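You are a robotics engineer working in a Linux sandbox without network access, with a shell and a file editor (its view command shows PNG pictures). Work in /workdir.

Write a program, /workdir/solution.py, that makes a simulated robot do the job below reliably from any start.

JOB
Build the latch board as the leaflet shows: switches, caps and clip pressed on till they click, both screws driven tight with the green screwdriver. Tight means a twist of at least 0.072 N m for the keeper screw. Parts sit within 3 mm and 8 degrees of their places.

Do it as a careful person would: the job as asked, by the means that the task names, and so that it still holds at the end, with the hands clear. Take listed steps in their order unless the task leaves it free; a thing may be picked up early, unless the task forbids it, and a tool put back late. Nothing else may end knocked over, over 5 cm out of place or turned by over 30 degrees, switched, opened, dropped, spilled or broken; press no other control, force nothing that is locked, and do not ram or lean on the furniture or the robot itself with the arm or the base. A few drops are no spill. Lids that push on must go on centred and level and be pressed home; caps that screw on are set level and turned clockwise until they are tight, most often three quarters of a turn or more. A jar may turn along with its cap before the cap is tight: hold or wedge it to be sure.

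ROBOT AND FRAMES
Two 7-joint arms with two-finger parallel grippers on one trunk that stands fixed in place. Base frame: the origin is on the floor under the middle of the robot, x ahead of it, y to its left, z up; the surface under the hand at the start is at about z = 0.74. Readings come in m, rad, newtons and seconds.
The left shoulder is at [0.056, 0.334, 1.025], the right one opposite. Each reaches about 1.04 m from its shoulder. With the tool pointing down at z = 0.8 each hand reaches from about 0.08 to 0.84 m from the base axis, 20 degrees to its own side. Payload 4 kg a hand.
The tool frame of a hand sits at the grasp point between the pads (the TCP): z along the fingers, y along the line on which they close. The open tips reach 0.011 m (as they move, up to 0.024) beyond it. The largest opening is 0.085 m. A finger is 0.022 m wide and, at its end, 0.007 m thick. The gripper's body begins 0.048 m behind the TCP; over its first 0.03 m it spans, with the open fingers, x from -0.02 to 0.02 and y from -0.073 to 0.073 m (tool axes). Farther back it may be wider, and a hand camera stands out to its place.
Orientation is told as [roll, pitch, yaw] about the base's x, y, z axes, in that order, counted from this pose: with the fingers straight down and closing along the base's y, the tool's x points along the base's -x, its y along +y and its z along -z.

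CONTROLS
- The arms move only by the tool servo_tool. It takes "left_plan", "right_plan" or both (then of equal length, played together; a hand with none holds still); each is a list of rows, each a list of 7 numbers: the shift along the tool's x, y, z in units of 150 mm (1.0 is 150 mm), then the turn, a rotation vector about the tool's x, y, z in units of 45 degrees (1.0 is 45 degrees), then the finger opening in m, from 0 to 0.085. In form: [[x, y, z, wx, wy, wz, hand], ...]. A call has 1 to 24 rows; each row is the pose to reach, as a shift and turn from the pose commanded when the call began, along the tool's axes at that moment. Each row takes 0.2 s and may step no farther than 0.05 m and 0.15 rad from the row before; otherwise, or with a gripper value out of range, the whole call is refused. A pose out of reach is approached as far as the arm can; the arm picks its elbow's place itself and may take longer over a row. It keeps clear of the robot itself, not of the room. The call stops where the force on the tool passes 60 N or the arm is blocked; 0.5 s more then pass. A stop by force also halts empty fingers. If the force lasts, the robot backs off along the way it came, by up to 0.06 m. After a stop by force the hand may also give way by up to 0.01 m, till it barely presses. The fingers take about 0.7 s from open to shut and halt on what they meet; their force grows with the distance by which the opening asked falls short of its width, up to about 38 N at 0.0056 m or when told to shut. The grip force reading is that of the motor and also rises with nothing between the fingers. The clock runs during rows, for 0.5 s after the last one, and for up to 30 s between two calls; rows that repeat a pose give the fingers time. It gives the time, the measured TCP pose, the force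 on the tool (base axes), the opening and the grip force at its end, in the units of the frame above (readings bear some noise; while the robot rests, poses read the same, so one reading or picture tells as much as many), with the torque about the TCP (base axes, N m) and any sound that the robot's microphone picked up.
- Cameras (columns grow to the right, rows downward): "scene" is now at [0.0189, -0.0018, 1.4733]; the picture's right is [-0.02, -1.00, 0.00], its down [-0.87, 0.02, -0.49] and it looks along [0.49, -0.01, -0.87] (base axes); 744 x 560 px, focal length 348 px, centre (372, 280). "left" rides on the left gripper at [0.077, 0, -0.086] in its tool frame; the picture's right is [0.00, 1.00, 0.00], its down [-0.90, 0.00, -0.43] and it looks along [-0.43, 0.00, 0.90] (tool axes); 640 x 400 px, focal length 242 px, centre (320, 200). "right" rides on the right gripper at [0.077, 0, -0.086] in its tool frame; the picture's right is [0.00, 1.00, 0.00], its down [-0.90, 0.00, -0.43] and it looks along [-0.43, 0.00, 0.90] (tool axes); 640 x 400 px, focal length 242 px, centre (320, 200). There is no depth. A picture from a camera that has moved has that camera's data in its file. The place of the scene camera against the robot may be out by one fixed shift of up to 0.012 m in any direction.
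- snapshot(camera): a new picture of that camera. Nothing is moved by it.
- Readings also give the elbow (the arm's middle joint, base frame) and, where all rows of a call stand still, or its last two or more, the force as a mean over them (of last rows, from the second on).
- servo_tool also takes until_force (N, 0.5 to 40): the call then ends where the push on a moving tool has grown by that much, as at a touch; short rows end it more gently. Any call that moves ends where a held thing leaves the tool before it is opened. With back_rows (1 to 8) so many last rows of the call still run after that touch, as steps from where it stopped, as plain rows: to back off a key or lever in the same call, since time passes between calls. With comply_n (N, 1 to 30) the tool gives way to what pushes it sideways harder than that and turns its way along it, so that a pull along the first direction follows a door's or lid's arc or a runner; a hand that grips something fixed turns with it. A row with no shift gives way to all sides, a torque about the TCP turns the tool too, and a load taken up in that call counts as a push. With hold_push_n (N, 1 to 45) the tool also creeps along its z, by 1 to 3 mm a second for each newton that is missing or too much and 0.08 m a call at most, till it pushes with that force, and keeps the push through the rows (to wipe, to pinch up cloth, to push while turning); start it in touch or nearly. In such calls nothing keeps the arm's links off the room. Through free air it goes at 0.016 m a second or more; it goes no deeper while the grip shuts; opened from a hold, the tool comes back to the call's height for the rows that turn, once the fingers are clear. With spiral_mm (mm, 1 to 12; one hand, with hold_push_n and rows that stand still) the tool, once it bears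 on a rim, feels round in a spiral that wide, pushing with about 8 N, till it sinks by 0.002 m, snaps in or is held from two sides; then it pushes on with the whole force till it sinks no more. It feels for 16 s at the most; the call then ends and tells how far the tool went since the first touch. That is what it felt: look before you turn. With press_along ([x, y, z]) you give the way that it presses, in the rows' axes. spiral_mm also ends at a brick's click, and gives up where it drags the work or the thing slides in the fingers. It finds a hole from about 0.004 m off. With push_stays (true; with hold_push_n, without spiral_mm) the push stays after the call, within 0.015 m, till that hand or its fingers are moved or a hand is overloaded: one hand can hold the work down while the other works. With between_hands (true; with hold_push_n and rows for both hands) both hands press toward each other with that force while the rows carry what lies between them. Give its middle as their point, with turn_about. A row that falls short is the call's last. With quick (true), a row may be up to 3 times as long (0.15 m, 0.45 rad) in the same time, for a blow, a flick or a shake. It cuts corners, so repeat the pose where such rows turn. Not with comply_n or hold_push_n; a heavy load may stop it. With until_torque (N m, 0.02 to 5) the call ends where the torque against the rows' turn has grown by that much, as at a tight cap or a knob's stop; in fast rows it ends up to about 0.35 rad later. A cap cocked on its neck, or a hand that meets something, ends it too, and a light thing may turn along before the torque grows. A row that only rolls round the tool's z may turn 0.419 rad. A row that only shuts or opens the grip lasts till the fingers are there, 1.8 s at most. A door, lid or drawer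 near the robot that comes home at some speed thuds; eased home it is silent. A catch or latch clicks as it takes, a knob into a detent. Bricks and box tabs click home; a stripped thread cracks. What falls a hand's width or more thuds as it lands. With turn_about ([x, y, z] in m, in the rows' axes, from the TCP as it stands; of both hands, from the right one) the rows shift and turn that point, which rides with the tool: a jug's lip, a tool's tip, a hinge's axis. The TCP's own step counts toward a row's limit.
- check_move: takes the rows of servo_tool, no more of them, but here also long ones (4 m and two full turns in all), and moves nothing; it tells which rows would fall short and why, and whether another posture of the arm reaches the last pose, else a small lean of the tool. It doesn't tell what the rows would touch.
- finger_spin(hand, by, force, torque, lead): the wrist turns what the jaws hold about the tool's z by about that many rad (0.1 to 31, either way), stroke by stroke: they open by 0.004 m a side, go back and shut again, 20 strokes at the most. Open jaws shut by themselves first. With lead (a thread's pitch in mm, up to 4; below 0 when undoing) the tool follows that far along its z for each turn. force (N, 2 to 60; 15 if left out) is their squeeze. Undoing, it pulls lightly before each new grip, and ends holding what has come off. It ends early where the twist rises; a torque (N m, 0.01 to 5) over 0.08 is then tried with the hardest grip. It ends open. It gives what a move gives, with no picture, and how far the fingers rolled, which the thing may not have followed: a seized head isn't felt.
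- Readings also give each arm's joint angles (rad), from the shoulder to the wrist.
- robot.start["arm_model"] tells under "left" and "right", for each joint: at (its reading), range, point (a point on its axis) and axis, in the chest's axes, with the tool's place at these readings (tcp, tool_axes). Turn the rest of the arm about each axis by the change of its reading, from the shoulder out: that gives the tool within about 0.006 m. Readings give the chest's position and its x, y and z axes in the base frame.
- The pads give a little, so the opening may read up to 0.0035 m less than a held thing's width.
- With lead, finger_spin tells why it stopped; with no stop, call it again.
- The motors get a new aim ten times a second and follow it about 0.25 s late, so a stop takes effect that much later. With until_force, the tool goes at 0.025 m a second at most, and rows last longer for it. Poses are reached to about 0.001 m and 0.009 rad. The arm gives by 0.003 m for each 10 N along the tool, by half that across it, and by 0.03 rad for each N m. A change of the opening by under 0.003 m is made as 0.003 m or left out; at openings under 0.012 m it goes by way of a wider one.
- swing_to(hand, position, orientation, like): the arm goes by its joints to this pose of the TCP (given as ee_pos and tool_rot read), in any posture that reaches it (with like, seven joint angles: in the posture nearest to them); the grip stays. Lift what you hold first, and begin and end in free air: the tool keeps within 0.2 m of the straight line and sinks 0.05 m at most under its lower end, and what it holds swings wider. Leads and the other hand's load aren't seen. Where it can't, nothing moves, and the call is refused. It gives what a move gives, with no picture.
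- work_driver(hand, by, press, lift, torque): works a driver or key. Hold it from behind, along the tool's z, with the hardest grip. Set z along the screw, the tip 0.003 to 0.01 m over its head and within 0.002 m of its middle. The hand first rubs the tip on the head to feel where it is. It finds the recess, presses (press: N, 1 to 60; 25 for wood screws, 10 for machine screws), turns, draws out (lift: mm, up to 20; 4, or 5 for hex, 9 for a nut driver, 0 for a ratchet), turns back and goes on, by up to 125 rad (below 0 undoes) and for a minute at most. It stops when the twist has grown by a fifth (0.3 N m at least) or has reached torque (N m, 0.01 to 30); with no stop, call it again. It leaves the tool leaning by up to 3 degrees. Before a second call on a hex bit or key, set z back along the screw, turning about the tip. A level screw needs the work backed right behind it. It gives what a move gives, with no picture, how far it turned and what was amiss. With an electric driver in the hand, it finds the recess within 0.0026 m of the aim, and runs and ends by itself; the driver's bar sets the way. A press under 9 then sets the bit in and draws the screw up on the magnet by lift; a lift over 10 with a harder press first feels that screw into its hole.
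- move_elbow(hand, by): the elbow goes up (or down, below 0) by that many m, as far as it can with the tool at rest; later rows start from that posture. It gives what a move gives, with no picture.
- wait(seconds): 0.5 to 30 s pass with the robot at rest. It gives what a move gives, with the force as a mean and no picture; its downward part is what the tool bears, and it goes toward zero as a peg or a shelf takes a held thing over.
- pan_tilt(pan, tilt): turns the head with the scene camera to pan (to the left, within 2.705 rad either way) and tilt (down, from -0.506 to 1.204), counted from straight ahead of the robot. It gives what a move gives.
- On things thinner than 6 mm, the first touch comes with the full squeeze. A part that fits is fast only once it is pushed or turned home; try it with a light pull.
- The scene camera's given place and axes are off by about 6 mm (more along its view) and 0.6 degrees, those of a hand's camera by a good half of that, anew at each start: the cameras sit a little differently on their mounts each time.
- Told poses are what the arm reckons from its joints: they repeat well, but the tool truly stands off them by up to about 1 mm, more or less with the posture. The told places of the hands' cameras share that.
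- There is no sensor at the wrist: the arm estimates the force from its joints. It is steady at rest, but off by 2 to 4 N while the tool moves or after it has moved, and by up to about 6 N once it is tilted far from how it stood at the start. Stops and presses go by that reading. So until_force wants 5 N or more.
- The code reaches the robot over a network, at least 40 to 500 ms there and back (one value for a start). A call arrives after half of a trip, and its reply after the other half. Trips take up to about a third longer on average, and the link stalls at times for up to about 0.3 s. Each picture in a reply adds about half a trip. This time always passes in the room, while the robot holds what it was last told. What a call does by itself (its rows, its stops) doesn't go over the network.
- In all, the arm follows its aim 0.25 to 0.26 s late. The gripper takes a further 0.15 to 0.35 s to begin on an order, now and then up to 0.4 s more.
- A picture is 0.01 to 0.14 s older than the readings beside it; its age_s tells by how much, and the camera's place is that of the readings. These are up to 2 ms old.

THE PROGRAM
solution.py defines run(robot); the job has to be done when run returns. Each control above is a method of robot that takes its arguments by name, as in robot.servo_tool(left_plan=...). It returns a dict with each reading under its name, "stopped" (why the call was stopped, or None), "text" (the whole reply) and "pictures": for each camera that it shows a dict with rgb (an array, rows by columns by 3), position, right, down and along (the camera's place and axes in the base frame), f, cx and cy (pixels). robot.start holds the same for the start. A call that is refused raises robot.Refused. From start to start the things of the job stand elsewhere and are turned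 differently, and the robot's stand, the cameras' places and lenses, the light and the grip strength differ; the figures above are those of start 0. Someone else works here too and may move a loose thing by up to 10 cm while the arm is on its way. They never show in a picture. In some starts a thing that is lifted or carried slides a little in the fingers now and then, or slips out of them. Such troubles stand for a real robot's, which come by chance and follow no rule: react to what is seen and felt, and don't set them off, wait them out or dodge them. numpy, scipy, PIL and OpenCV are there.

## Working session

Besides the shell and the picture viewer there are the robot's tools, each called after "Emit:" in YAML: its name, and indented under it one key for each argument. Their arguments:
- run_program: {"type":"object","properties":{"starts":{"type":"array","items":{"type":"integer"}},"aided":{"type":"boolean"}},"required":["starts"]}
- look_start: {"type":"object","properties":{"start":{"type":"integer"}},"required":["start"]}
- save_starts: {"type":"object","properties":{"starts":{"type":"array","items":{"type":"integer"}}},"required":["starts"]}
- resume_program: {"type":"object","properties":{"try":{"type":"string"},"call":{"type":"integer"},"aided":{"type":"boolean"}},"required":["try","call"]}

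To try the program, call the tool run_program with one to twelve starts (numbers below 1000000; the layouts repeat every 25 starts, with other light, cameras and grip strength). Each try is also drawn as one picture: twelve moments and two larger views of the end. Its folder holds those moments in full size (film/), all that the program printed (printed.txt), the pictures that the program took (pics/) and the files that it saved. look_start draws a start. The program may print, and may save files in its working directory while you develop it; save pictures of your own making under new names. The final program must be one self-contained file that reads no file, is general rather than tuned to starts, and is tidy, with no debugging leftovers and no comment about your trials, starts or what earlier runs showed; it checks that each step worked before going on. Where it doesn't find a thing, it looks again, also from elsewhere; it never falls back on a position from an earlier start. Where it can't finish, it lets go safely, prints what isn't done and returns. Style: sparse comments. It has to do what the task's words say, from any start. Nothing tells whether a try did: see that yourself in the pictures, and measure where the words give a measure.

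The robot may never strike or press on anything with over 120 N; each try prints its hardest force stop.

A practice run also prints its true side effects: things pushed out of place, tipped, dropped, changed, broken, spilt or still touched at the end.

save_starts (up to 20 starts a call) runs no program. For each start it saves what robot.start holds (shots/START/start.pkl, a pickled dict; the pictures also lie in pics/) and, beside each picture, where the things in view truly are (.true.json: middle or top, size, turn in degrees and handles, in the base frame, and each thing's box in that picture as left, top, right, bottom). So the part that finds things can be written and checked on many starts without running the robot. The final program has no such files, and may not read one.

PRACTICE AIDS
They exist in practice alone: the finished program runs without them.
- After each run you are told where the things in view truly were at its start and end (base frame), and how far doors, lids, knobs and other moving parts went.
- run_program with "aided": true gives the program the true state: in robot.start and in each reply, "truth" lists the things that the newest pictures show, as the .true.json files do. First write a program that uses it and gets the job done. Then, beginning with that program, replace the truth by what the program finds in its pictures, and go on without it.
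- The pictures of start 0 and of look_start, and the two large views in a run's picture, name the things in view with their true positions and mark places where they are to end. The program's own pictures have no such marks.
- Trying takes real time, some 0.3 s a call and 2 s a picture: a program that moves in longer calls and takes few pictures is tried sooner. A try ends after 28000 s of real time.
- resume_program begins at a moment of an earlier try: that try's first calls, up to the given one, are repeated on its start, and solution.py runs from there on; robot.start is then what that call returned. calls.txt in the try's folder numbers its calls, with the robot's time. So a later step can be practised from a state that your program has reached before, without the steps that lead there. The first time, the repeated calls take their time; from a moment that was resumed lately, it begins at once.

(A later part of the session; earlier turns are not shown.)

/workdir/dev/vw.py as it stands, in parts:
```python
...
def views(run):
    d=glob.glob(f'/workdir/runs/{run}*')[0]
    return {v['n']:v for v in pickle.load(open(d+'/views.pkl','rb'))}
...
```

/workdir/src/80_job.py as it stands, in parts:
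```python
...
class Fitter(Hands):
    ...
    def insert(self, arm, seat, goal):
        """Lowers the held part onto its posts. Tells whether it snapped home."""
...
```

```bash
cd /workdir; cat src/20_fit.py src/30_models.py; cat dev/trace.py dev/y1.py dev/vw.py dev/drv.sh dev/fake.py
```

```text
# ---------------------------------------------------------------- pictures and model fitting

class View:
    """A picture with its camera's pose. `blind` masks the pixels that the robot covers."""

    def __init__(self, picture, T=None):
        axes = np.array([picture[k] for k in ("right", "down", "along")], float).T
        self.T = pose(picture["position"], Rotation.from_matrix(axes).as_matrix()) if T is None else T
        self.f, self.centre = picture["f"], np.array([picture["cx"], picture["cy"]]) - 0.5
        self.rgb = np.asarray(picture["rgb"], np.float32)[..., :3]
        self.blind = np.zeros(self.rgb.shape[:2], np.uint8)
        smooth = cv2.GaussianBlur(self.rgb, (0, 0), 0.6)
        self.slopes = [cv2.Sobel(smooth, -1, *d, ksize=3, scale=1 / 8) for d in ((1, 0), (0, 1))]
        self.grain = max(float(np.median(np.linalg.norm(self.slopes[0], axis=2))), 0.3)

    @property
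    def eye(self):
        return self.T[:3, 3]

    def pixels(self, points):
        local = apply(inv(self.T), points)
        return local[..., :2] / np.maximum(local[..., 2:], 0.005) * self.f + self.centre

    def ground(self, uv, z):
        uv = np.asarray(uv, float)
        rays = np.concatenate([(uv - self.centre) / self.f, np.ones_like(uv[..., :1])], -1) @ self.T[:3, :3].T
        return self.eye + rays * (z - self.eye[2]) / np.minimum(rays[..., 2:], -1e-3)

    def shows(self, uv):
        h, w = self.blind.shape
        u, v = np.rint(np.clip(uv[..., 0], 0, w - 1)).astype(int), np.rint(np.clip(uv[..., 1], 0, h - 1)).astype(int)
        return (u > 1) & (u < w - 2) & (v > 1) & (v < h - 2) & (self.blind[v, u] == 0)

    def paint(self, solid, T, canvas):
        uv = np.clip(self.pixels(apply(T, solid.corners)), -4000, 4000)
        cv2.fillConvexPoly(canvas, cv2.convexHull(np.rint(uv * 16).astype(np.int32)), 1, cv2.LINE_8, 4)

    def cover(self, shape, T):
        """The shape's silhouette."""
        canvas = np.zeros(self.blind.shape, np.uint8)
        for solid in shape.solids:
            self.paint(solid, T, canvas)
        return canvas

    def edge_near(self, uv, normal, reach):
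        """How far along each normal the nearest clear edge lies, and how clear it is (0 to 1)."""
        steps = np.arange(-reach - 0.5, reach + 0.75, 0.5)
        at = (uv[:, None] + steps[:, None] * normal[:, None]).astype(np.float32)
        gx, gy = (cv2.remap(s, at[..., 0], at[..., 1], cv2.INTER_LINEAR) for s in self.slopes)
        nx, ny = normal[:, 0, None, None], normal[:, 1, None, None]
        across, aslant = np.linalg.norm(gx * nx + gy * ny, axis=2), np.linalg.norm(gx * ny - gy * nx, axis=2)
        left, mid, right = across[:, :-2], across[:, 1:-1], across[:, 2:]
        clear = np.clip(mid - aslant[:, 1:-1] - 1.5 * self.grain, 0, None)
        clear = clear / (clear + 4 * self.grain) * ((mid >= left) & (mid > right))
        k = np.arange(len(uv)), np.argmax(clear * np.exp(-0.5 * (steps[1:-1] / reach) ** 2), 1)
        fine = 0.25 * (right[k] - left[k]) / np.maximum(2 * mid[k] - left[k] - right[k], 1e-6)
        return steps[1:-1][k[1]] + np.clip(fine, -0.5, 0.5), clear[k]


def visible_edges(shape, T, view, others=()):
    index = shape.outline(apply(inv(T), view.eye))
    points = apply(T, shape.points[index])
    keep = view.shows(view.pixels(points))
    for other, where in others:
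        if keep.any():
            keep[keep] = ~other.hides(apply(inv(where), view.eye), apply(inv(where), points[keep]))
    return index[keep]


def edge_terms(shape, T, view, index, reach):
    """Misfit (px) and weight of each edge point, and how a shift of the point changes the misfit."""
    points = apply(T, shape.points[index])
    uv = view.pixels(points)
    way = view.pixels(points + 0.1 * MM * shape.along[index] @ T[:3, :3].T) - uv
    normal = unit(way[:, ::-1] * [1, -1])
    offset, clear = view.edge_near(uv, normal, reach)
    depth = (points - view.eye) @ view.T[:3, 2]
    pull = np.c_[normal * view.f, -np.sum(normal * (uv - view.centre), 1)] / depth[:, None] @ view.T[:3, :3].T
    return points, offset, clear, pull, np.minimum(np.linalg.norm(way, axis=1) * 10, 2)


def fit(shape, T, views, slack, axes=np.eye(3), others=(), reaches=(6, 4, 3, 2, 1.5, 1.5), about=None):
    """Moves a shape (or one shape for each view) till its edges lie on those in the views.

    slack: how far it may go along (m) and turn about (rad) the given axes. Returns the pose and the
    share of its edges that were found.
    """
    start, state, found = T, np.zeros(6), 0.0
    shapes = shape if isinstance(shape, list) else [shape] * len(views)
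    about = apply(T, shapes[0].corners.mean(0)) if about is None else about
    for k, reach in enumerate(reaches):
        if k % 2 == 0:
            shown = [visible_edges(s, T, view, others) for s, view in zip(shapes, views)]
        terms = [edge_terms(s, T, view, index, reach) for s, view, index in zip(shapes, views, shown) if len(index)]
        if not terms:
            return start, 0.0
        points, offset, clear, pull, length = (np.concatenate(t) for t in zip(*terms))
        J = np.c_[pull @ axes, np.cross(points - about, pull) @ axes] * slack
        step = np.zeros(6)
        for _ in range(4):
            weight = clear * length / (1 + ((offset - J @ step) / (0.3 * reach)) ** 2) ** 2
            step = np.linalg.solve((J.T * weight) @ J + np.eye(6), (J.T * weight) @ offset - state)
        state += step
        shift, spin = axes @ (state * slack)[:3], axes @ (state * slack)[3:]
        T = pose(about + shift, rot(spin)) @ pose(-about) @ start
        found = float(np.average(clear * np.exp(-0.5 * ((offset - J @ step) / 0.7) ** 2), weights=length))
    return T, found


def slack(shift, turn_deg):
    return np.r_[np.broadcast_to(shift, 3) * MM, np.broadcast_to(turn_deg, 3) * DEG]


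def fit_from(steps, shape, T, views, slack, axes, sight, others=()):
    """A fit from this pose, unless one from a step (mm) aside is clearly better and lies off the line of sight."""
    first, *rest = [fit(shape, shifted(T, axes @ step * MM), views, slack, axes, others, (4, 3, 2, 2, 1.5))
                    for step in np.vstack([[0, 0, 0], steps])]
    return max([first] + [(P, found) for P, found in rest if found > first[1] + 0.05
                          and np.linalg.norm(np.cross((P - first[0])[:3, 3], sight)) > MM], key=lambda f: f[1])


# ---------------------------------------------------------------- the things of the job

def at(x, y, z=0, yaw=0):
    return pose(np.array([x, y, z]) * MM, rot(EZ * yaw * DEG))


def hole(x, y, r, z):
    return level(oval(x, y, r, 16), z), EZ


def board_shape():
    solids = [prism(rect(-104, 104, -46, 50, 4), -4, 0), box(69, 75, -3, 3, 0, 5)]
    marks = []
    for x in (-58, 0, 58):
        solids += [prism(oval(x + s * 11.1, 30 - s * 5.15, 1.25, 16), 0, 6.6) for s in (-1, 1)]
        marks += [(level(rect(x - 16.5 - w, x + 16.5 + w, 19.5 - w, 40.5 + w, 1.5 + w), 0.01), EZ) for w in (-0.7, 0.7)]
    for x in (-94, 94):
        solids.append(prism(oval(x, 30, 6.85), 0, 11))
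        marks.append(hole(x, 30, 2.74, 11))
    solids += [prism(oval(x, y, 3), 0, 15) for x, y in POSTS]
    solids += [prism(oval(x, y, 1.4, 16), 0, 4.5) for x in (-53, 7) for y in (-5.8, 5.8)]
    solids += [box(69.2, 98.8, y, y + 3.1, 0, 4) for y in (-38.5, -24.6)]
    solids += [box(x, x + 3.1, -35.4, -24.6, 0, 4) for x in (69.2, 95.7)]
    shape = Shape(solids, marks)
    return shape.only((shape.points[:, 1] < 45 * MM) & (shape.points[:, 2] > -MM))


def slide_shape():
    solids = [prism(rect(-66, 66, -8, 8, 2), 0, 9)]
    for x in (-58.6, 51.7):
        barb = np.array([(3.3, -26), (11.3, -19.8), (11.3, -18.3), (3.3, -18.3)]) + [x, 0]
        solids += [box(x - 3.3, x + 3.3, -26, -8, 0, 9), prism(barb, 0, 9)]
    return Shape(solids, [(level(rect(x - 4.1, x + 4.1, -3.3, 3.3), 9), EZ) for x in (-45, 35)])


POSTS = [(-36, 0), (24, 0), (-45, -30), (35, -30)]
BOARD = board_shape()
FIXTURE = Shape([box(-129, 129, -61, 61, -10, -4)] + [
    box(*sorted((a * 90, a * 119)), *sorted((b * 35, b * 61)), -4, 3) for a in (-1, 1) for b in (-1, 1)], gap=3)
SWITCH = Shape([prism(rect(-14.6, 14.6, -8.6, 8.6, 1.5), 0, 10), box(-8.9, -6, -11.05, -8.6, 3.5, 6.5),
                box(14.6, 22.5, -4.4, -3.6, 2.8, 7.4), box(14.6, 22.5, 3.6, 4.4, 2.8, 7.4)],
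               [hole(-11.1, 5.15, 1.4, 10), hole(11.1, -5.15, 1.4, 10)], 0.5)
LEVER = Shape([prism(oval(0, 0, 8, 32), 0, 8.8), box(-33, 0, -3.5, 3.5, 0, 8.8), box(-33, -26, 3.5, 16, 0, 8.8)],
              [hole(0, 0, 3.35, 8.8)], 0.5)
SLIDE = slide_shape()
CAP = Shape([lathe([(0, 7), (8.8, 7), (10, 5.8)], n=32)], gap=0.5)
CLIP = Shape([box(-7, 7, -7, 7, 0, 9), box(-7, 7, 3.8, 7, 9, 18), box(-7, 7, -7, -3.8, 9, 18)], gap=0.5)
SPRING = Shape([lathe([(-11, 4.9), (11, 4.9)]).moved(turn(EY, np.pi / 2))], gap=0.5)
BAR = Shape([prism(rect(-101, 101, -6.2, 6.2, 2.5), 0, 8)], [hole(-94, 0, 2.65, 8), hole(94, 0, 2.65, 8)])
SCREW = Shape([lathe([(-16, 1.9), (0, 1.9)], n=16), lathe([(0, 4), (3.2, 4), (4.2, 3)])], gap=0.4)
DRIVER = Shape([lathe(profile).moved(turn(EY, np.pi / 2)) for profile in (
    [(-95.5, 4), (-92, 10.1), (-87, 14.6), (-80, 16.2), (-42, 16), (-28, 14.6), (-16, 12.2)],
    [(-16, 12.2), (0, 12.8), (6, 11.6), (9, 5.5)], [(9, 2.8), (103, 2.8), (108, 0.9)])])


# ---------------------------------------------------------------- the gripper (tool axes)

DOWN = np.diag([-1.0, 1.0, -1.0])
CAMERA = pose([0.0766, 0, -0.0861], rot(-0.4445 * EY) @ rot(np.pi / 2 * EZ))
WIDE = 0.085
PAD = 0.011


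def tip_depth(opening):
    """How far the fingertips reach beyond the TCP."""
    return np.sqrt(0.0575 ** 2 - (opening / 2 - 0.0057) ** 2) - 0.033


@functools.lru_cache(None)
def gripper_shape(mm):
    y, z = mm / 2 + 0.14, tip_depth(mm * MM) / MM
    solids = [lathe([(-350, 46), (-143, 46)], n=12), lathe([(-143, 38), (-72, 38)], n=12),
              box(0, 78, -48, 48, -180, -143), box(55, 100, -23, 23, -120, -74), box(-20, 20, -32, 32, -72, -47)]
    for s in (-1, 1):
        for rings in ([(z - 37.5, 11, y, y + 6.5), (z, 11, y, y + 6.5)],
                      [(z - 38, 8, y + 5, y + 19), (z - 12, 7.5, y + 5, y + 14), (z - 3, 6, y + 5, y + 8)],
                      [(-72, 20, 5, y + 12), (z - 50, 19.5, y + 3, y + 19), (z - 38, 15, y + 5, y + 15)],
                      [(-74, 14, 30, 62 + y / 5), (z - 46, 13.5, y + 18, y + 35)]):
            solids.append(Solid([level(rect(-x, x, *sorted((s * a, s * b))), h) for h, x, a, b in rings]))
    return Shape(solids, gap=3)


def gripper(opening):
    return gripper_shape(int(round(np.clip(opening, 0, WIDE) / MM)))


@functools.lru_cache(None)
def gripper_skin(mm):
    """Close points on the fingers' ends, and sparse ones on the rest."""
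    solids = gripper_shape(mm).solids
    ends = np.vstack([s.skin(2 * MM) for s in solids[5:7] + solids[9:11]])
    cut = tip_depth(mm * MM) - 0.022
    rest = np.vstack([s.skin(0.008) for s in solids])
    return ends[ends[:, 2] > cut], rest[rest[:, 2] <= cut]


def pad_lines(opening):
    """The edges of the pads that the hand's camera sees."""
    y, z = opening / MM / 2 + 0.14, tip_depth(opening) / MM
    lines = [((8, 0, 0), (-8, 0, 0)), ((-11, 0, -5), (-11, 0, -36.5)), ((11, 0.6, -3.67), (11, 5.8, -3.67)),
             ((11, 6.42, -4), (11, 6.42, -12)), ((11, 1.4, -4), (11, 1.4, -36.5)), ((11, 2, -37.5), (11, 4.5, -37.5)),
             ((-11, 0.3, -37.5), (-11, 1.5, -37.5))]
    return Lines([(np.array(line) + [0, y, z]) * [1, s, 1] for line in lines for s in (-1, 1)])


def fit_mount(shots):
    """The camera's pose on the hand, from (view, pad lines) pairs taken in the tool's frame."""
    views, shapes = (list(k) for k in zip(*shots))
    eye, across = CAMERA[:3, 3], CAMERA[:3, :3]
    starts = [pose(across @ [a, b, 0] * MM) for a in (-4, 0, 4) for b in (-4, 0, 4)]
    rough = [fit(shapes, T, views, slack(3, 0.01), reaches=(6, 6, 4, 3, 2, 1.5), about=eye) for T in starts]
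    T, _ = fit(shapes, max(rough, key=lambda r: r[1])[0], views, slack(3, 0.15), reaches=(2, 1.5, 1.5), about=eye)
    return inv(T) @ CAMERA


# ---- development tracing
import re, pickle, traceback, time as _time
np.set_printoptions(precision=1, suppress=True, linewidth=220)
_LOG = open('log.txt', 'w'); _N = [0, 0, 0.0]; _DEPTH = [0]; _JOINTS = []; _JOB = []
def log(*a):
    print(f"{_N[0]:4d} {_N[2]:6.0f} " + ' ' * _DEPTH[0], *a, file=_LOG, flush=True)
def fmt(x):
    if isinstance(x, Arm): return x.name[0].upper()
    if isinstance(x, Kind): return x.name
    if isinstance(x, Seat): return f"<{x.kind.name} {x.local[0,3]*1000:.0f},{x.local[1,3]*1000:.0f}>"
    if isinstance(x, Part): return f"<{x.kind.name} r{x.rest} {x.place[:2]*1000} yaw{np.arctan2(*(x.T@inv(x.kind.rests[x.rest][0]))[1::-1,0])/DEG:.0f} s{x.score:.2f}>"
    if isinstance(x, Transfer): return f"<T {fmt(x.arm)} w{x.grip.width*1000:.0f}/{x.opening*1000:.0f} lean{np.arccos(min(1,-x.tool[2,2]))/DEG:.0f} roll{x.roll/DEG:.0f} st{x.arm.strain(x.tool):.1f} ->{x.rest} g{apply(inv(x.G),x.grip.point)*1000}>"
    if isinstance(x, View): return f"pic{getattr(x,'n','?')}"
    if isinstance(x, np.ndarray) and x.shape == (4, 4): return f"{x[:3,3]*1000}{rotvec(x)/DEG}"
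    if isinstance(x, np.ndarray) and x.shape == (3,): return f"{x*1000}"
    if isinstance(x, np.ndarray): return '..'
    if isinstance(x, (float, np.floating)): return f"{x:.3g}"
    if isinstance(x, (tuple, list)): return '(' + ' '.join(fmt(k) for k in x[:4]) + ')'
    if isinstance(x, (Bench, Shape, Hands)): return ''
    return str(x)[:60]
_call = Link.call
def _traced_call(self, control, **k):
    r = _call(self, control, **k); _N[0] += 1; _N[2] = r.get('time', _N[2])
    if control == 'snapshot': return r
    _JOINTS.append((_N[0], {a: r[a] for a in r if 'joint angles' in a or 'ee_pos' in a or 'tool_rot' in a}))
    hand = k.get('hand') or ('left' if 'left_plan' in k else 'right')
    s = [re.sub(r'; the commanded pose.*', '', l).replace('the force on the tool changed by as much as was asked', 'FORCE') for l in r['text'].split('\n') if not re.match(r'(left|right)[_ ]|chest|head pan|time|stops so far|hardest', l)]
    o = {a: b for a, b in k.items() if 'plan' not in a and a not in ('press_along', 'turn_about')}
    if s or o or _VERBOSE: log('.', hand[0], len(k.get(hand + '_plan', [])), o or '', np.array(r[hand + '_ee_pos']) * 1000, 'F', np.array(r[hand + '_wrist_force']), f"Mz{r[hand+'_moment'][2]:.2f} w{r[hand+'_opening']*1000:.1f}", ' | '.join(s)[:260])
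    return r
Link.call = _traced_call; _VERBOSE = False
_look = Arm.look
_VIEWS = []
def _traced_look(self):
    v = _look(self); v.n = _N[0]; _VIEWS.append(dict(n=v.n, arm=self.name, T=self.T, cam=v.T, w=self.opening, f=v.f, centre=v.centre, mat=self.mat, load=self.load and (self.load.kind.name, self.load.T), board=_JOB[0].bench.board, truth=self.link.readings.get('truth'), jpg=cv2.imencode('.png', v.rgb.astype('u1'))[1])); _true_hold(self); return v
Arm.look = _traced_look
def _wrap(owner, name, after=None, before=True):
    f = owner[name] if isinstance(owner, dict) else getattr(owner, name)
    def g(*a, **k):
        if before: log(name, *[fmt(x) for x in a])
        pre = after(a, None, None) if after else None
        _DEPTH[0] += 1
        try: r = f(*a, **k)
        except Exception as e:
            _DEPTH[0] -= 1; log('!!', name, type(e).__name__, e); raise
        _DEPTH[0] -= 1
        if after: log('=', name, after(a, r, pre or 0))
        elif r is not None or not before: log('=', name, fmt(r))
        return r
    if isinstance(owner, dict): owner[name] = g
    else: setattr(owner, name, g)
def _hold(a, r, pre):
    if pre is None: return [a[1].load.T]
    k = a[1].load.kind
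    return f"{fmt(a[2])} found {r*1000:.1f} d{(apply(a[1].load.T,k.middle)-apply(pre[0],k.middle))*1000} r{rotvec(a[1].load.T@inv(pre[0]))/DEG}"
def _board(a, r, pre):
    b = a[0].bench.board
    if pre is None: return [b]
    return f"{fmt(a[1])} found {fmt(r)} d{(apply(b@inv(pre[0]),a[2])-a[2])*1000} r{rotvec(b@inv(pre[0]))/DEG}"
for _n in 'install take pick lay_down insert press shove recover regroup survey inspect lose fetch_driver return_driver drive hand_over thread_bar report set_aside search'.split():
    if hasattr(Job, _n): _wrap(Job, _n)
for _n in 'approach verify find'.split(): _wrap(Job, _n, before=False)
_wrap(globals(), 'plan', before=False); _wrap(globals(), 'track', before=False)
def _drv(a, r, pre):
    if pre is None: return [a[1].load.T]
    return f"found {fmt(r)} tip {apply(a[1].load.T,TIP)*1000} d{(apply(a[1].load.T,TIP)-apply(pre[0],TIP))*1000} r{rotvec(a[1].load.T@inv(pre[0]))/DEG}"
_wrap(Job, 'measure_driver', _drv, False)
_NAMES = {'clip': 'wire clip', 'cap': 'push cap', 'spring': 'spring', 'screw': 'keeper screw', 'black switch': 'black micro', 'red switch': 'red micro', 'grey switch': 'grey micro'}
def _true_hold(arm):
    if not arm.load or not arm.link.readings.get('truth'): return
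    p = apply(arm.T @ arm.load.T, arm.load.kind.middle); n = _NAMES.get(arm.load.kind.name, arm.load.kind.name)
    c = [t for t in arm.link.readings['truth'] if n in t['name'] and 'centre' in t and dist(t['centre'], p) < 0.03]
    if c:
        t = min(c, key=lambda t: dist(t['centre'], p)); log('  truth in hand', (t['centre'] - p) @ arm.T[:3, :3] * 1000, 'tilt', t.get('tilt'))
_wrap(Job, 'measure_hold', _hold, False); _wrap(Job, 'measure_board', _board, False)
_init = Job.__init__
def _traced_init(self, robot): _init(self, robot); _JOB.append(self)
Job.__init__ = _traced_init
_run = run
def run(robot):
    try: _run(robot)
    except Exception: log(traceback.format_exc()); print(traceback.format_exc()[-150:])
    finally: log('end'); pickle.dump(_JOINTS, open('joints.pkl', 'wb')); pickle.dump(_VIEWS, open('views.pkl', 'wb'))


def run(robot):
    np.set_printoptions(precision=2,suppress=True)
    link=Link(robot); a=Arm(link,'right'); a.grip=0.0; tip=np.array([0,-1.2,161])*MM
    def st(tag):
        link.call('snapshot',camera='right')
        b=[(x['centre'],x['yaw'],x['tilt']) for x in link.readings['truth'] if 'latch board' in x['name'] or 'keeper screw' in x['name'] and x['centre'][1]<-0.08]
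        print(tag,apply(a.T,tip)*1000,'F',a.reading('wrist_force'),'Mz',a.reading('moment')[2],b)
    st('start')
    def wiggle(lo,hi,up,n=24):
        cyc=[0.5,0,0.5,1]
        rows=[[0,0,-up*(k+1)/n/0.15,0,0,(lo+(hi-lo)*cyc[k%4])/(np.pi/4),0.0] for k in range(n)]
        a.servo(rows)
    for trial,(back,step) in enumerate([(-0.1,0.004),(-0.1,0.001),(0,0.004),(0,0.001),(-0.1,0.004),(-0.03,0.004),(-0.1,0.0005)]):
        T=a.T
        if back: a.roll(back,tip)
        a.rise(0.006,step=step); st(f'b{back},{step}')
        z=[x['centre'][2] for x in link.readings['truth'] if 'keeper screw' in x['name'] and x['centre'][1]<-0.08]
        if z and z[0]>0.7645: wiggle(-0.1,0.1,0.0,12); st('   wiggled')
        a.through(shifted(T,EZ*0.002),rest=1); a.feel_down(shifted(T,-EZ*0.006),5)
        r=[meets_torque(a.roll(0.6,tip,0.08,hold_push_n=10,until_torque=0.25))]
        a.roll(-0.01,tip)
import sys,pickle; sys.path.insert(0,'/workdir/dev')
import numpy as np, cv2, glob
from mont import mont
def views(run):
    d=glob.glob(f'/workdir/runs/{run}*')[0]
    return {v['n']:v for v in pickle.load(open(d+'/views.pkl','rb'))}
def rgb(v): return cv2.imdecode(v['jpg'],1)
def view(g,v,classify=True):
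    pic=dict(rgb=rgb(v),f=v['f'],cx=v['centre'][0]+.5,cy=v['centre'][1]+.5,right=[1,0,0],down=[0,1,0],along=[0,0,1],position=[0,0,0])
    w=g['View'](pic,v['cam'])
    for s in g['gripper'](v['w']).solids[4:]: w.paint(s,v['T'],w.blind)
    w.blind=cv2.dilate(w.blind,np.ones((3,3),np.uint8)); w.opening=v['w']; w.tool=v['T']
    return g['classify'](w,v['mat']) if classify else w
if __name__=='__main__':
    # vw.py out cols crop scale run:n ...
    ims=[]
    for a in sys.argv[5:]:
        r,ns=a.split(':'); V=views(r)
        for n in ns.split(','):
            n=int(n); k=max(m for m in V if m<=n); ims.append(rgb(V[k]))
    crop=eval(sys.argv[3])
    mont(ims,sys.argv[1],int(sys.argv[2]),crop=crop,scale=float(sys.argv[4]))
f=$(ls -d runs/$1*|head -1)/log.txt; n=$(grep -n " drive " $f | head -1 | cut -d: -f1)
tail -n +$n $f | awk '/hold_push_n/{match($0,/F \[[^]]*\]/); F=substr($0,RSTART,RLENGTH); s=""; if(match($0,/stopped in row [0-9]+/)) s="ROW" substr($0,RSTART+15,RLENGTH-15); if(match($0,/heard.*/)) s=s substr($0,RSTART,30)} /report/{$2=""; print $0,F,s} /!!|measure_board|measure_driver|measure_hold| drive |hand_over/{print}' | sed 's/  */ /g' | head -${2:-30} | cut -c1-130
import sys,time; sys.path.insert(0,'/workdir/dev')
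from sv import *
def fake(g,s):
    d=pickle.load(open(f'/tmp/bench{s}.pkl','rb')); b=g['Bench']()
    for k in ('board','fixture','tape','big','clutter','heights'): setattr(b,k,d[k])
    K={k.name:k for k in g['KINDS']}; b.loose=[g['Part'](K[n],r,T,sc) for n,r,T,sc in d['loose']]
    class Rb: start=d['start']
    link=g['Link'](Rb); return b,[g['Arm'](link,n) for n in('left','right')]
```

```bash
cd /workdir; ls runs; f=$(ls -d runs/020*start7 runs/021*start7 2>/dev/null | head -1); echo $f; grep -n "install\|!!" $f/log.txt | cut -c1-150; tail -30 $f/log.txt | cut -c1-200
```

```text
002_start0
003_start0
004_start0
005_start0
006_start0
007_start0
008_start0
009_start0
010_start0
011_start0
012_start0
013_start0
014_start0
015_start0
016_start0
017_start0
018_start25
018_start26
018_start27
018_start28
018_start29
018_start30
018_start31
018_start32
018_start33
018_start34
018_start35
018_start36
019_start0
019_start3
020_start0
020_start2
020_start3
020_start5
021_start0
021_start4
021_start6
021_start7
022_start6
023_start6
runs/021_start7
2:  42     66  install  <black switch -58,30>
25:  63    114  install  <red switch 0,30>
48:  83    150  install  <grey switch 58,30>
82: 117    219  install  <cam lever -36,0>
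99: 132    252  install  <cam lever 24,0>
116: 145    275  install  <latch slide 0,-30>
133: 159    302  install  <cap -36,0>
152: 175    337  install  <cap 24,0>
178: 198    378  install  <cap -45,-30>
196: 214    409  install  <cap 35,-30>
218: 233    449  install  <clip 72,0>
246: 262    509  install  <spring 84,-30>
262: 275    530  install  <keeper bar 0,30>
279: 288    556  install  <screw -94,30>
284: 288    556    !! shove Trouble the screw lies where no grasp reaches it
285: 288    556   !! take Trouble the screw lies where no grasp reaches it
286: 288    556  !! install Trouble the screw lies where no grasp reaches it
288: 288    556  install  <screw -94,30>
293: 288    556    !! shove Trouble the screw lies where no grasp reaches it
294: 288    556   !! take Trouble the screw lies where no grasp reaches it
295: 288    556  !! install Trouble the screw lies where no grasp reaches it
297: 288    556  install  <screw -94,30>
302: 288    556    !! shove Trouble the screw lies where no grasp reaches it
303: 288    556   !! take Trouble the screw lies where no grasp reaches it
304: 288    556  !! install Trouble the screw lies where no grasp reaches it
306: 288    556  install  <screw -94,30>
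311: 288    556    !! shove Trouble the screw lies where no grasp reaches it
312: 288    556   !! take Trouble the screw lies where no grasp reaches it
313: 288    556  !! install Trouble the screw lies where no grasp reaches it
315: 288    556  install  <screw -94,30>
320: 288    556    !! shove Trouble the screw lies where no grasp reaches it
321: 288    556   !! take Trouble the screw lies where no grasp reaches it
322: 288    556  !! install Trouble the screw lies where no grasp reaches it
324: 288    556  install  <screw -94,30>
329: 288    556    !! shove Trouble the screw lies where no grasp reaches it
330: 288    556   !! take Trouble the screw lies where no grasp reaches it
331: 288    556  !! install Trouble the screw lies where no grasp reaches it
333: 288    556  install  <screw -94,30>
338: 288    556    !! shove Trouble the screw lies where no grasp reaches it
339: 288    556   !! take Trouble the screw lies where no grasp reaches it
340: 288    556  !! install Trouble the screw lies where no grasp reaches it
342: 288    556  install  <screw -94,30>
347: 288    556    !! shove Trouble the screw lies where no grasp reaches it
348: 288    556   !! take Trouble the screw lies where no grasp reaches it
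349: 288    556  !! install Trouble the screw lies where no grasp reaches it
355:    job.insist(job.install, seat)
364:  File "solution.py", line 1562, in install
         ~~~~^^^^^^^
  File "solution.py", line 1722, in run
    job.insist(job.install, seat)
    ~~~~~~~~~~^^^^^^^^^^^^^^^^^^^
  File "solution.py", line 1448, in insist
    raise trouble
  File "solution.py", line 1444, in insist
    return step(*arguments)
  File "solution.py", line 1774, in g
    try: r = f(*a, **k)
             ~^^^^^^^^^
  File "solution.py", line 1562, in install
    transfer = self.take(seat.kind, seat.places(self.bench.board))
  File "solution.py", line 1774, in g
    try: r = f(*a, **k)
             ~^^^^^^^^^
  File "solution.py", line 1403, in take
    self.shove(part, seats)
    ~~~~~~~~~~^^^^^^^^^^^^^
  File "solution.py", line 1774, in g
    try: r = f(*a, **k)
             ~^^^^^^^^^
  File "solution.py", line 1390, in shove
    arm, poses = plan_shove(self.bench, self.arms, part, seats)
                 ~~~~~~~~~~^^^^^^^^^^^^^^^^^^^^^^^^^^^^^^^^^^^^
  File "solution.py", line 1167, in plan_shove
    raise Trouble(f"the {part.kind.name} lies where no grasp reaches it")
<run_path>.Trouble: the screw lies where no grasp reaches it

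 288    556  end
```

```bash
cd /workdir; cat src/10_shapes.py | head -150; cat dev/lib.py dev/sv.py dev/mont.py
```

```text
# ---------------------------------------------------------------- shapes (given in mm)

class Solid:
    """A convex body made of stacked rings of corners."""

    def __init__(self, rings, edges=True):
        self.rings = np.asarray(rings, float) * MM
        self.drawn = edges
        self.corners = self.rings.reshape(-1, 3)
        a, b = self.rings[:-1], self.rings[1:]
        self.sides = unit(np.cross(np.roll(b, -1, 1) - a, b - np.roll(a, -1, 1)))
        self.axis = unit(np.cross(self.rings[0, 1] - self.rings[0, 0], self.rings[0, 2] - self.rings[0, 1]))
        self.normals = np.vstack([self.sides.reshape(-1, 3), -self.axis, self.axis])
        self.offsets = (self.corners @ self.normals.T).max(0)

    def moved(self, T):
        return Solid(apply(T, self.rings) / MM, self.drawn)

    def depth(self, points):
        return (self.offsets - points @ self.normals.T).min(-1)

    def hides(self, eye, points):
        miss = np.linalg.norm(np.cross(unit(points - eye), self.corners.mean(0) - eye), axis=1).min()
        if miss > np.linalg.norm(np.ptp(self.corners, axis=0)) or self.depth(eye) > 0:
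            return np.zeros(len(points), bool)
        rate = (points - eye) @ self.normals.T
        rate[np.abs(rate) < 1e-12] = 1e-12
        t = (self.offsets - self.normals @ eye) / rate
        return np.maximum(np.where(rate < 0, t, 0).max(1), 0) < np.minimum(np.where(rate > 0, t, 1).min(1), 1)

    def skin(self, gap):
        """Points all over its surface."""
        ends = np.broadcast_to(self.rings.mean(1, keepdims=True), self.rings.shape)
        rings, points = [ends[0], *self.rings, ends[-1]], []
        for a, b in zip(rings, rings[1:]):
            for ring in np.linspace(a, b, int(np.linalg.norm(b - a, axis=1).max() / gap) + 2):
                points += [np.linspace(p, q, int(dist(p, q) / gap) + 1, False) for p, q in zip(ring, np.roll(ring, -1, 0))]
        return np.vstack(points)

    def edges(self):
        k, n = self.rings.shape[:2]
        for i, j in itertools.product(range(k), range(n)):
            yield (self.rings[i, j], self.rings[i, (j + 1) % n],
                   self.sides[i - 1, j] if i else -self.axis, self.sides[i, j] if i < k - 1 else self.axis)
            if i < k - 1:
                yield self.rings[i, j], self.rings[i + 1, j], self.sides[i, j - 1], self.sides[i, j]


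def oval(x, y, r, n=24):
    a = 2 * np.pi * (np.arange(n) + 0.5) / n
    return np.c_[x + r * np.cos(a), y + r * np.sin(a)]


def rect(x0, x1, y0, y1, r=0):
    corners = [(x1 - r, y1 - r), (x0 + r, y1 - r), (x0 + r, y0 + r), (x1 - r, y0 + r)]
    if not r:
        return np.array(corners, float)
    return np.array([(x + r * np.cos(a), y + r * np.sin(a)) for k, (x, y) in enumerate(corners)
                     for a in (k + np.arange(4) / 3) * np.pi / 2])


def level(outline, z):
    return np.c_[outline, np.full(len(outline), z)]


def prism(outline, z0, z1, edges=True):
    return Solid([level(outline, z0), level(outline, z1)], edges)


def box(x0, x1, y0, y1, z0, z1, edges=True):
    return prism(rect(x0, x1, y0, y1), z0, z1, edges)


def lathe(profile, x=0, y=0, n=24):
    return Solid([level(oval(x, y, r, n), z) for z, r in profile])


def spread(a, b, gap):
    n = max(1, int(round(dist(a, b) / gap)))
    return a + np.outer((np.arange(n) + 0.5) / n, b - a), np.tile(unit(b - a), (n, 1))


class Shape:
    """Solids, plus marks: (loop, facing) for the rims of holes and for printed lines."""

    def __init__(self, solids, marks=(), gap=1.0):
        self.solids = solids
        self.corners = np.vstack([s.corners for s in solids])
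        self.ends = np.cumsum([len(s.corners) for s in solids[:-1]], dtype=int)
        rows = []
        for solid in (s for s in solids if s.drawn):
            for a, b, n1, n2 in solid.edges():
                if n1 @ n2 < 0.9999:
                    p, t = spread(a, b, gap * MM)
                    rows.append(np.hstack([p, t, np.tile([*n1, *n2, solids.index(solid)], (len(p), 1))]))
        rows = np.vstack(rows)
        p, n1, n2 = rows[:, :3], rows[:, 6:9], rows[:, 9:12]
        sharp = np.sum(n1 * n2, 1) < 0.75
        buried = 0
        for step in (n1 + n2, n1 - n2, n2 - n1):
            probe = p + 0.15 * MM * unit(np.where(sharp[:, None], step, n1 + n2))
            buried = buried + np.any([(s.depth(probe) > 0) & (rows[:, 12] != k) for k, s in enumerate(solids)], 0)
        rows = np.c_[rows[:, :12], sharp][buried % 2 == 0]
        lines = [rows]
        for loop, facing in marks:
            for a, b in zip(loop * MM, np.roll(loop, -1, 0) * MM):
                p, t = spread(a, b, gap * MM)
                lines.append(np.hstack([p, t, np.tile([*facing, *facing, 1], (len(p), 1))]))
        rows = np.vstack(lines)
        self.points, self.along, self.n1, self.n2 = (rows[:, k:k + 3] for k in (0, 3, 6, 9))
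        self.sharp = rows[:, 12] > 0

    def only(self, keep):
        for name in ("points", "along", "n1", "n2", "sharp"):
            setattr(self, name, getattr(self, name)[keep])
        return self

    def depth(self, points):
        return np.max([s.depth(points) for s in self.solids], 0)

    def hides(self, eye, points):
        points = points + 0.25 * MM * unit(eye - points)
        return np.any([s.hides(eye, points) for s in self.solids], 0)

    def outline(self, eye):
        """Indices of the edge points that show from this place."""
        view = unit(eye - self.points)
        f1, f2 = np.sum(view * self.n1, 1), np.sum(view * self.n2, 1)
        index = np.flatnonzero(((f1 > 0) != (f2 > 0)) | (self.sharp & (np.minimum(f1, f2) > 0)))
        lifted = self.points[index] + 0.05 * MM * unit(self.n1[index] + self.n2[index])
        return index[~self.hides(eye, lifted)] if len(index) else index


class Lines:
    """Edges that always show."""

    def __init__(self, lines):
        self.points, self.along = (np.vstack(k) for k in zip(*(spread(a * MM, b * MM, 0.5 * MM) for a, b in lines)))
        self.corners = self.points

    def outline(self, eye):
        return np.arange(len(self.points))
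import glob, sys, pickle
sys.path.insert(0,'/workdir/dev')
from mont import mont
def load(g, upto='99'):
    for f in sorted(glob.glob('/workdir/src/[0-9]*.py')):
        if f.split('/')[-1][:2]<=upto: exec(compile(open(f).read(),f,'exec'),g)
import sys; sys.path.insert(0,'/workdir/dev')
from lib import *
import glob
def survey_views(g,s):
    o=pickle.load(open(f'/workdir/runs/018_start{s+25}/survey.pkl','rb')); vs=[]
    for e in o['views']:
        v=g['View'](e['pic'],e['T']@o[e['arm']][1])
        for solid in g['gripper'](e['w']).solids[4:]: v.paint(solid,e['T'],v.blind)
        v.blind=g['cv2'].dilate(v.blind,g['np'].ones((3,3),'u1')); v.arm=e['arm']; vs.append(v)
    truth=[]
    for t in o['truth']:
        k=[i for i,u in enumerate(truth) if u['name']==t['name'] and g['dist'](u['centre'],t['centre'])<0.01]
        if not k: truth.append(t)
    return o,vs,truth
import sys
from PIL import Image
def mont(files, out, cols=2, rot=False, crop=None, scale=1.0):
    ims=[Image.open(f).convert('RGB') if isinstance(f,str) else Image.fromarray(f) for f in files]
    if crop: ims=[i.crop(crop) for i in ims]
    if rot: ims=[i.rotate(180) for i in ims]
    if scale!=1: ims=[i.resize((int(i.width*scale),int(i.height*scale)),Image.BICUBIC) for i in ims]
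    w=max(i.width for i in ims); h=max(i.height for i in ims)
    W=Image.new('RGB',(w*cols,h*((len(ims)+cols-1)//cols)))
    for k,i in enumerate(ims): W.paste(i,((k%cols)*w,(k//cols)*h))
    W.save(out)
```

```bash
cd /workdir; sed -n '218,284p' runs/021_start7/log.txt | cut -c1-190; python -c "
import sys; sys.path.insert(0,'dev')
from vw import *
V=views('021_start7'); print(sorted(V)[:16], sorted(V)[-6:])"; ls runs/021_start7 runs/021_start7/film
```

```text
 233    449  install  <clip 72,0>
 233    449   take  clip ..
 233    449    = find <clip r1 [582.2 224.8] yaw-154 s0.84>
 233    449    = plan <T L w14/26 lean30 roll0 st0.2 ->0 g[-1.5  0.  24.5]>
 236    458     = track <clip r1 [581.4 224.1] yaw-155 s0.78>
 236    458    = approach <clip r1 [581.4 224.1] yaw-155 s0.79>
 236    458    pick  <clip r1 [581.4 224.1] yaw-155 s0.79> <T L w14/26 lean30 roll0 st0.2 ->0 g[-1.5  0.  24.5]>
 238    463     . l 6 {'until_force': 6} [569.2 218.8 766. ] F [-1.  -1.2  1.1] Mz0.14 w26.5 stopped in row 6 (left hand): FORCE
 241    466      truth in hand [-0.9  1.3  0. ] tilt 90
 241    466    = measure_hold pic241 found 0.2 d[ 0.2 -0.4  0.1] r[-0.   0.1  0.4]
 241    466    lay_down  L [453.   9. 740.][  -0.   -0. -135.] 0
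 243    473     . l 6 {'until_force': 6} [467.3  23.3 761.3] F [-3.   2.3  0.5] Mz0.37 w14.1 stopped in row 6 (left hand): FORCE
 246    477    = find <clip r0 [453.   9.] yaw-135 s0.79>
 246    477    = plan <T R w14/26 lean5 roll0 st0.0 ->-1 g[-0.   0.  17.2]>
 249    486     = track <clip r0 [453.3  10.1] yaw-134 s0.82>
 249    486    = approach <clip r0 [453.4  10. ] yaw-136 s0.83>
 249    486    pick  <clip r0 [453.4  10. ] yaw-136 s0.83> <T R w14/26 lean5 roll0 st0.0 ->-1 g[-0.   0.  17.2]>
 251    491     . r 6 {'until_force': 6} [454.6  10.5 764.5] F [ 0.7 -1.2  0.2] Mz0.03 w26.5 stopped in row 6 (right hand): FORCE
 253    494   = take <T R w14/26 lean5 roll0 st0.0 ->-1 g[-0.   0.  17.2]>
 253    494   insert  R <clip 72,0> [693.6 -52.6 749.9][  0.1  -0.1 -90. ]
 255    499      truth in hand [-0.7 -0.6 -0.8] tilt 0
 255    499    = measure_hold pic255 found 1.1 d[-1.3 -0.2 -0. ] r[-0.1  0.3  0.2]
 255    499    = measure_board pic255 found 0.75 d[ 0.1  0.3 -0.2] r[ 0.  -0.  -0.1]
 257    502    . r 5 {'until_force': 6} [693.1 -54.7 776.8] F [1.  1.  1.8] Mz0.07 w14.1 stopped in row 4 (right hand): FORCE
 258    504    . r 8 {'hold_push_n': 28} [693.4 -54.4 775.5] F [-10.6  -4.5  27.7] Mz-0.12 w14.1 heard: snap
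 259    506   = insert True
 262    509    = measure_board pic262 found 0.746 d[ 0.2 -0.   0.1] r[ 0. -0.  0.]
 262    509   = verify None
 262    509  install  <spring 84,-30>
 262    509   take  spring ..
 262    509    = find <spring r0 [ 766.4 -286.4] yaw69 s0.91>
 262    509    = plan <T R w10/18 lean25 roll0 st0.0 ->-1 g[ 0.5  0.  24.9]>
 264    513     = track <spring r0 [ 765.9 -288.4] yaw65 s0.74>
 264    513    = approach <spring r0 [ 765.1 -288.3] yaw68 s0.93>
 264    513    pick  <spring r0 [ 765.1 -288.3] yaw68 s0.93> <T R w10/18 lean25 roll0 st0.0 ->-1 g[ 0.5  0.  24.9]>
 266    518     . r 5 {'until_force': 6} [ 762.  -297.6  766.4] F [1.9 0.4 2.3] Mz0.06 w16.8 stopped in row 5 (right hand): FORCE
 268    521   = take <T R w10/18 lean25 roll0 st0.0 ->-1 g[ 0.5  0.  24.9]>
 268    521   insert  R <spring 84,-30> [663.8 -64.4 758. ][ 0.1  0.1 90. ]
 270    524      truth in hand [-0.2 -0.1 -1.3] tilt 166
 270    524    = measure_board pic270 found 0.694 d[-0.3  0.5  0.4] r[ 0. -0. -0.]
 272    527    . r 4 {'until_force': 6} [663.4 -73.9 781.5] F [ 2.7 -0.3  1.4] Mz0.16 w9.2 
 272    527   = insert False
 275    530    = measure_board pic275 found 0.729 d[ 0.1 -0.7 -0.2] r[ 0.  0. -0.]
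 275    530   = verify 0
 275    530  install  <keeper bar 0,30>
 275    530   take  keeper bar ..
 275    530    = find <keeper bar r0 [ 824.8 -245.1] yaw18 s0.83>
 275    530    = plan <T R w12/24 lean20 roll0 st0.1 ->-1 g[-0.   0.  25.1]>
 277    536     = track <keeper bar r0 [ 820.1 -245.8] yaw18 s1.07>
 277    536    = approach <keeper bar r0 [ 820.1 -245.8] yaw18 s1.07>
 277    536    pick  <keeper bar r0 [ 820.1 -245.8] yaw18 s1.07> <T R w12/24 lean20 roll0 st0.1 ->-1 g[-0.   0.  25.1]>
 279    541     . r 6 {'until_force': 6} [ 784.2 -257.7  765.9] F [0.  1.  4.9] Mz0.01 w24.4 
 281    544   = take <T R w12/24 lean20 roll0 st0.1 ->-1 g[-0.   0.  25.1]>
 281    544   insert  R <keeper bar 0,30> [723.7  19.4 761. ][  0.1  -0.1 -90.1]
 283    549      truth in hand [-9.1  0.6 -3.6] tilt 1
 283    549    = measure_hold pic283 found 0.3 d[ 0.4  0.1 -0.2] r[0.  0.1 0.1]
 283    549    = measure_board pic283 found 0.716 d[-0.4  0.3 -0.5] r[-0. -0.  0.]
 285    552    . r 3 {'until_force': 6} [724.4 -18.5 787.4] F [2.3 0.9 4.3] Mz0.08 w12.4 
 285    552   = insert False
 288    556    = measure_board pic288 found 0.691 d[ 0.2 -0.2  0.1] r[-0.  -0.  -0.1]
 288    556   = verify 0.000763
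 288    556  install  <screw -94,30>
 288    556   take  screw ..
 288    556    = find <screw r0 [882.   -3.7] yaw-96 s0.77>
 288    556    = plan None
 288    556    shove  <screw r0 [882.   -3.7] yaw-96 s0.77> ..
 288    556    !! shove Trouble the screw lies where no grasp reaches it
[11, 13, 15, 17, 19, 21, 32, 34, 36, 38, 40, 42, 45, 52, 57, 63] [264, 270, 275, 277, 283, 288]
runs/021_start7:
calls.txt
film
film.png
joints.pkl
log.txt
pics
printed.txt
solution.py
views.pkl

runs/021_start7/film:
00_0s.png
01_24s.png
02_48s.png
03_82s.png
04_107s.png
05_134s.png
06_173s.png
07_225s.png
08_280s.png
09_367s.png
10_455s.png
11_556s.png
```

```bash
cd /workdir; python dev/vw.py /tmp/a.png 2 None 1 021_start7:277,283,288,262
```

```text
(no output)
```

View /tmp/a.png

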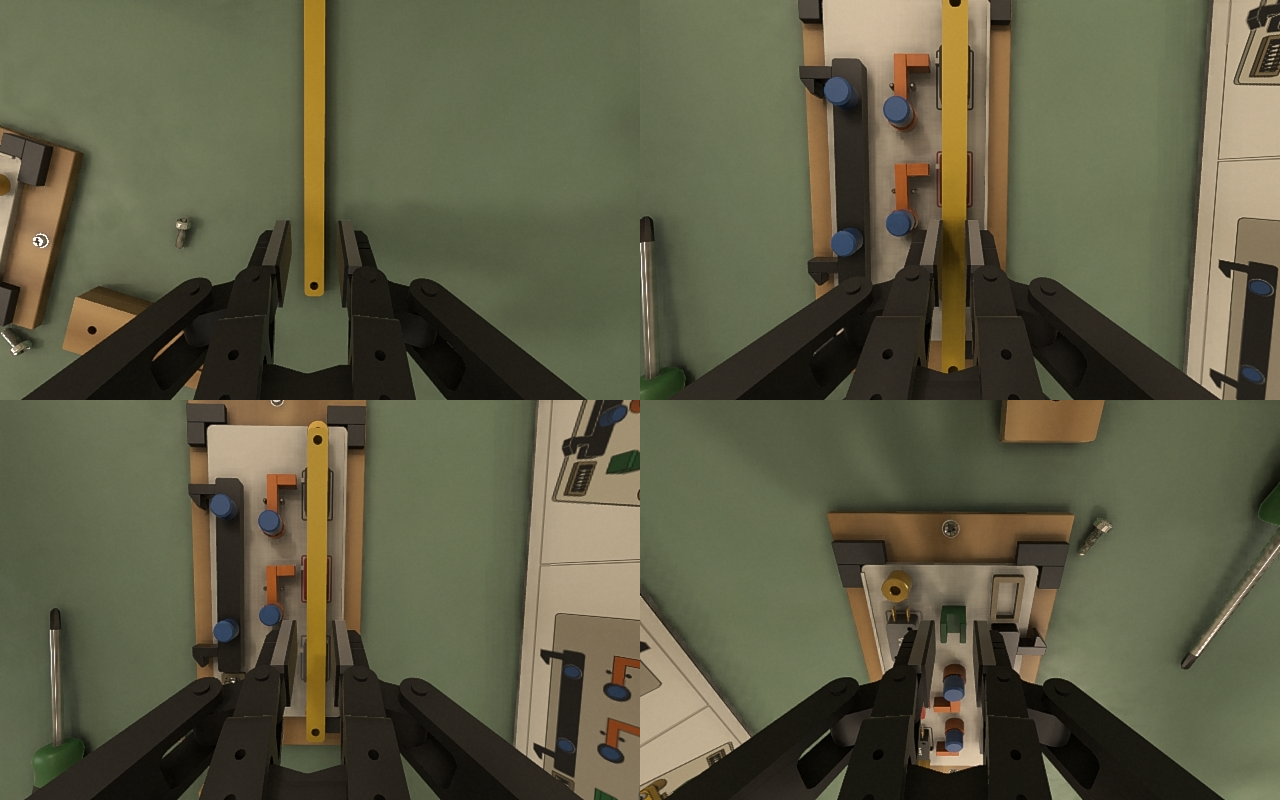

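```bash
cd /workdir; grep -l work_driver runs/*/solution.py dev/*.py; for r in $(grep -l work_driver runs/*/calls.txt); do echo $r; grep work_driver $r | head -4 | cut -c1-260; done; grep -h "Dropped" runs/0[12]*/log.txt | head -20 | cut -c1-140; cat dev/slides.py
```

```text
runs/009_start0/solution.py
runs/010_start0/solution.py
runs/011_start0/solution.py
dev/x5.py
dev/x6.py
runs/009_start0/calls.txt
117 182.4 s work_driver
119 183.1 s work_driver
121 183.8 s work_driver
runs/010_start0/calls.txt
118 219.0 s work_driver
120 236.1 s work_driver
122 249.6 s work_driver
runs/011_start0/calls.txt
110 247.8 s work_driver
 115    198    !! regroup Dropped the cam lever slipped out
 115    198   !! insert Dropped the cam lever slipped out
 115    198  !! install Dropped the cam lever slipped out
 434    816    !! hand_over Dropped the screwdriver slipped out
 434    816   !! fetch_driver Dropped the screwdriver slipped out
 434    816  !! drive Dropped the screwdriver slipped out
import sys,re,glob,numpy as np
for d in sorted(sum((glob.glob(f'/workdir/runs/{a}*') for a in sys.argv[1:]),[])):
    cur=None; out=[]; L=open(d+'/log.txt').read().split('\n')
    for i,l in enumerate(L):
        m=re.search(r' pick  <([a-z ]+) r',l)
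        if m: cur=m.group(1); prev=None
        if 'Dropped' in l and ('!! install' in l or '!! drive' in l or '!! return' in l): out.append(f'DROP {cur}@{l.split()[0]}')
        m=re.search(r'truth in hand \[(.*)\] tilt (\S+)',l)
        if m and cur!='screwdriver':
            v=np.array(m.group(1).split(),float)
            h=re.search(r'measure_hold.*found (\S+) d\[(.*?)\] r\[(.*?)\]',L[i+1])
            dd=np.array(h.group(2).split(),float) if h else np.zeros(3)
            if prev is not None and np.linalg.norm(v-prev)>1.7: out.append(f"{cur}@{l.split()[0]} {np.round(v-prev,1)} t{m.group(2)} fit{np.round(dd,1)} f{h.group(1) if h else ''}")
            prev=v-dd
    print(d.split('/')[-1],'; '.join(out))
```

```bash
cd /workdir; bash dev/drv.sh 020_start2 45
```

```text
 342 597 drive <screw -94,30>
 350 612 = measure_hold pic350 found 0.337 d[0. 0.1 0.1] r[0. 0. 0.3]
 350 612 hand_over R
 355 625 = measure_driver found 0 tip [112. 0.6 -8.4] d[ 0. -0. 0.] r[-0. 0. 0.]
 361 635 = measure_driver found 0 tip [ 1. 0.2 158. ] d[ 0. -0. 0.] r[0. 0. 0.]
 365 648 = measure_hold pic365 found 0.479 d[ 0.8 -0.8 0. ] r[-0.2 0. 0. ]
 365 648 = measure_board (pic365) found 0.631 d[ 0.2 1.2 -0. ] r[-0. 0. -0.1]
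368 report 0 [-0.7 0.8 -1.1] 0.0508 0.0272 F [-2.3 0. 6.9] 
373 report 1 [-0.9 1.1 -0.5] 0.0792 0.0278 F [-0.6 -1. 8.9] 
378 report 2 [-1. 0.6 -2.3] 0.14 0.026 F [-1.6 1.5 9.8] 
383 report 3 [-1. 0.7 -2.7] -0.07 0.0256 F [-1.2 -0.2 8.7] 
388 report 4 [-0.8 -0.1 -3.4] 0.0903 0.0249 F [-1.3 -1.1 8.8] 
393 report 5 [-0.6 -0.5 -4.1] 0.0489 0.0242 F [-1.7 0.7 9.3] 
398 report 6 [ 0.1 -0.8 -4.3] 0.0379 0.024 F [-1.1 1.2 10.1] 
403 report 7 [ 0.2 -0.6 -5.1] 0.118 0.0232 F [-2.2 1.3 9. ] 
408 report 8 [ 0.7 -0.7 -5.3] 0.031 0.023 F [0.7 1.2 0.4] ROW10
414 report 9 [ 1.1 -0.2 -5.3] 0.0195 0.023 F [ 0.1 1.6 -1.2] ROW6
420 report 10 [ 1.4 1.1 -5.4] 0.13 0.0229 F [-0.5 -0.8 -0.3] ROW6
426 report 11 [ 1.4 0.4 -5.3] -0.02 0.023 F [ 0.5 -1.5 -1.1] ROW7
432 report 12 [ 1.4 0.2 -1.4] -0.0194 0.0269 F [-0.6 -1.2 -0.3] ROW6
438 report 13 [ 2.2 -0. -1.5] 0.0995 0.0268 F [ 0.4 0.1 -1.3] ROW7
 441 846 !! drive Trouble the screw did not come tight
 441 846 drive <screw -94,30>
 443 848 = measure_hold pic443 found 0.608 d[-0.3 0.2 -0. ] r[ 0.3 -0. -0.1]
 443 848 = measure_board (pic443) found 0.658 d[ 1.4 -0.4 0. ] r[ 0. -0. -0.2]
446 report 0 [ 0.4 0.1 -1.7] 0.0401 0.0267 F [ 1.6 -0.6 1.1] ROW7
452 report 1 [ 1.9 0.4 -1.3] 0.0171 0.027 F [ 0.7 -0.6 -0.5] ROW8
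458 report 2 [ 4.6 0.6 -1.4] 0.248 0.0269 F [-0.2 -1.3 0.5] ROW3
 460 875 !! drive Trouble the screwdriver slid off the screw
 460 875 drive <screw -94,30>
 462 876 = measure_hold pic462 found 0.605 d[-0.1 -0. -0. ] r[-0. -0.2 -0. ]
 462 876 = measure_board (pic462) found 0.238 d[-0.9 -1.3 0. ] r[-0. 0. -0.]
465 report 0 [ 1.6 0.7 -2.5] 0.15 0.0258 F [ 1.2 -0.6 -1.5] ROW4
471 report 1 [ 2.5 2.6 -21.8] -0.123 0.00653 F [-0.6 1.7 9.9] 
 472 896 !! drive Trouble the screwdriver slid off the screw
 472 896 drive <screw -94,30>
 475 905 = measure_hold pic475 found 0.655 d[-0.3 0.1 -0. ] r[-0.1 -0. -0. ]
 475 905 = measure_board (pic475) found 0.32 d[-1.1 1. 0. ] r[-0. 0. -0.5]
478 report 0 [ 1.6 2.7 -21.9] 0.0183 0.00642 F [ 0.1 2. 10.4] 
 479 917 !! drive Trouble the screwdriver slid off the screw
 479 917 drive <screw -94,30>
 482 926 = measure_hold pic482 found 0.629 d[ 0. -0. 0.] r[-0.1 -0.1 -0.1]
 482 926 = measure_board (pic482) found 0.347 d[ 0.1 -0.1 -0. ] r[-0. 0. -0.]
485 report 0 [ 1.6 3.1 -21.9] 0.14 0.00643 F [-1.5 1.6 8.9] 
 486 938 !! drive Trouble the screwdriver slid off the screw
```

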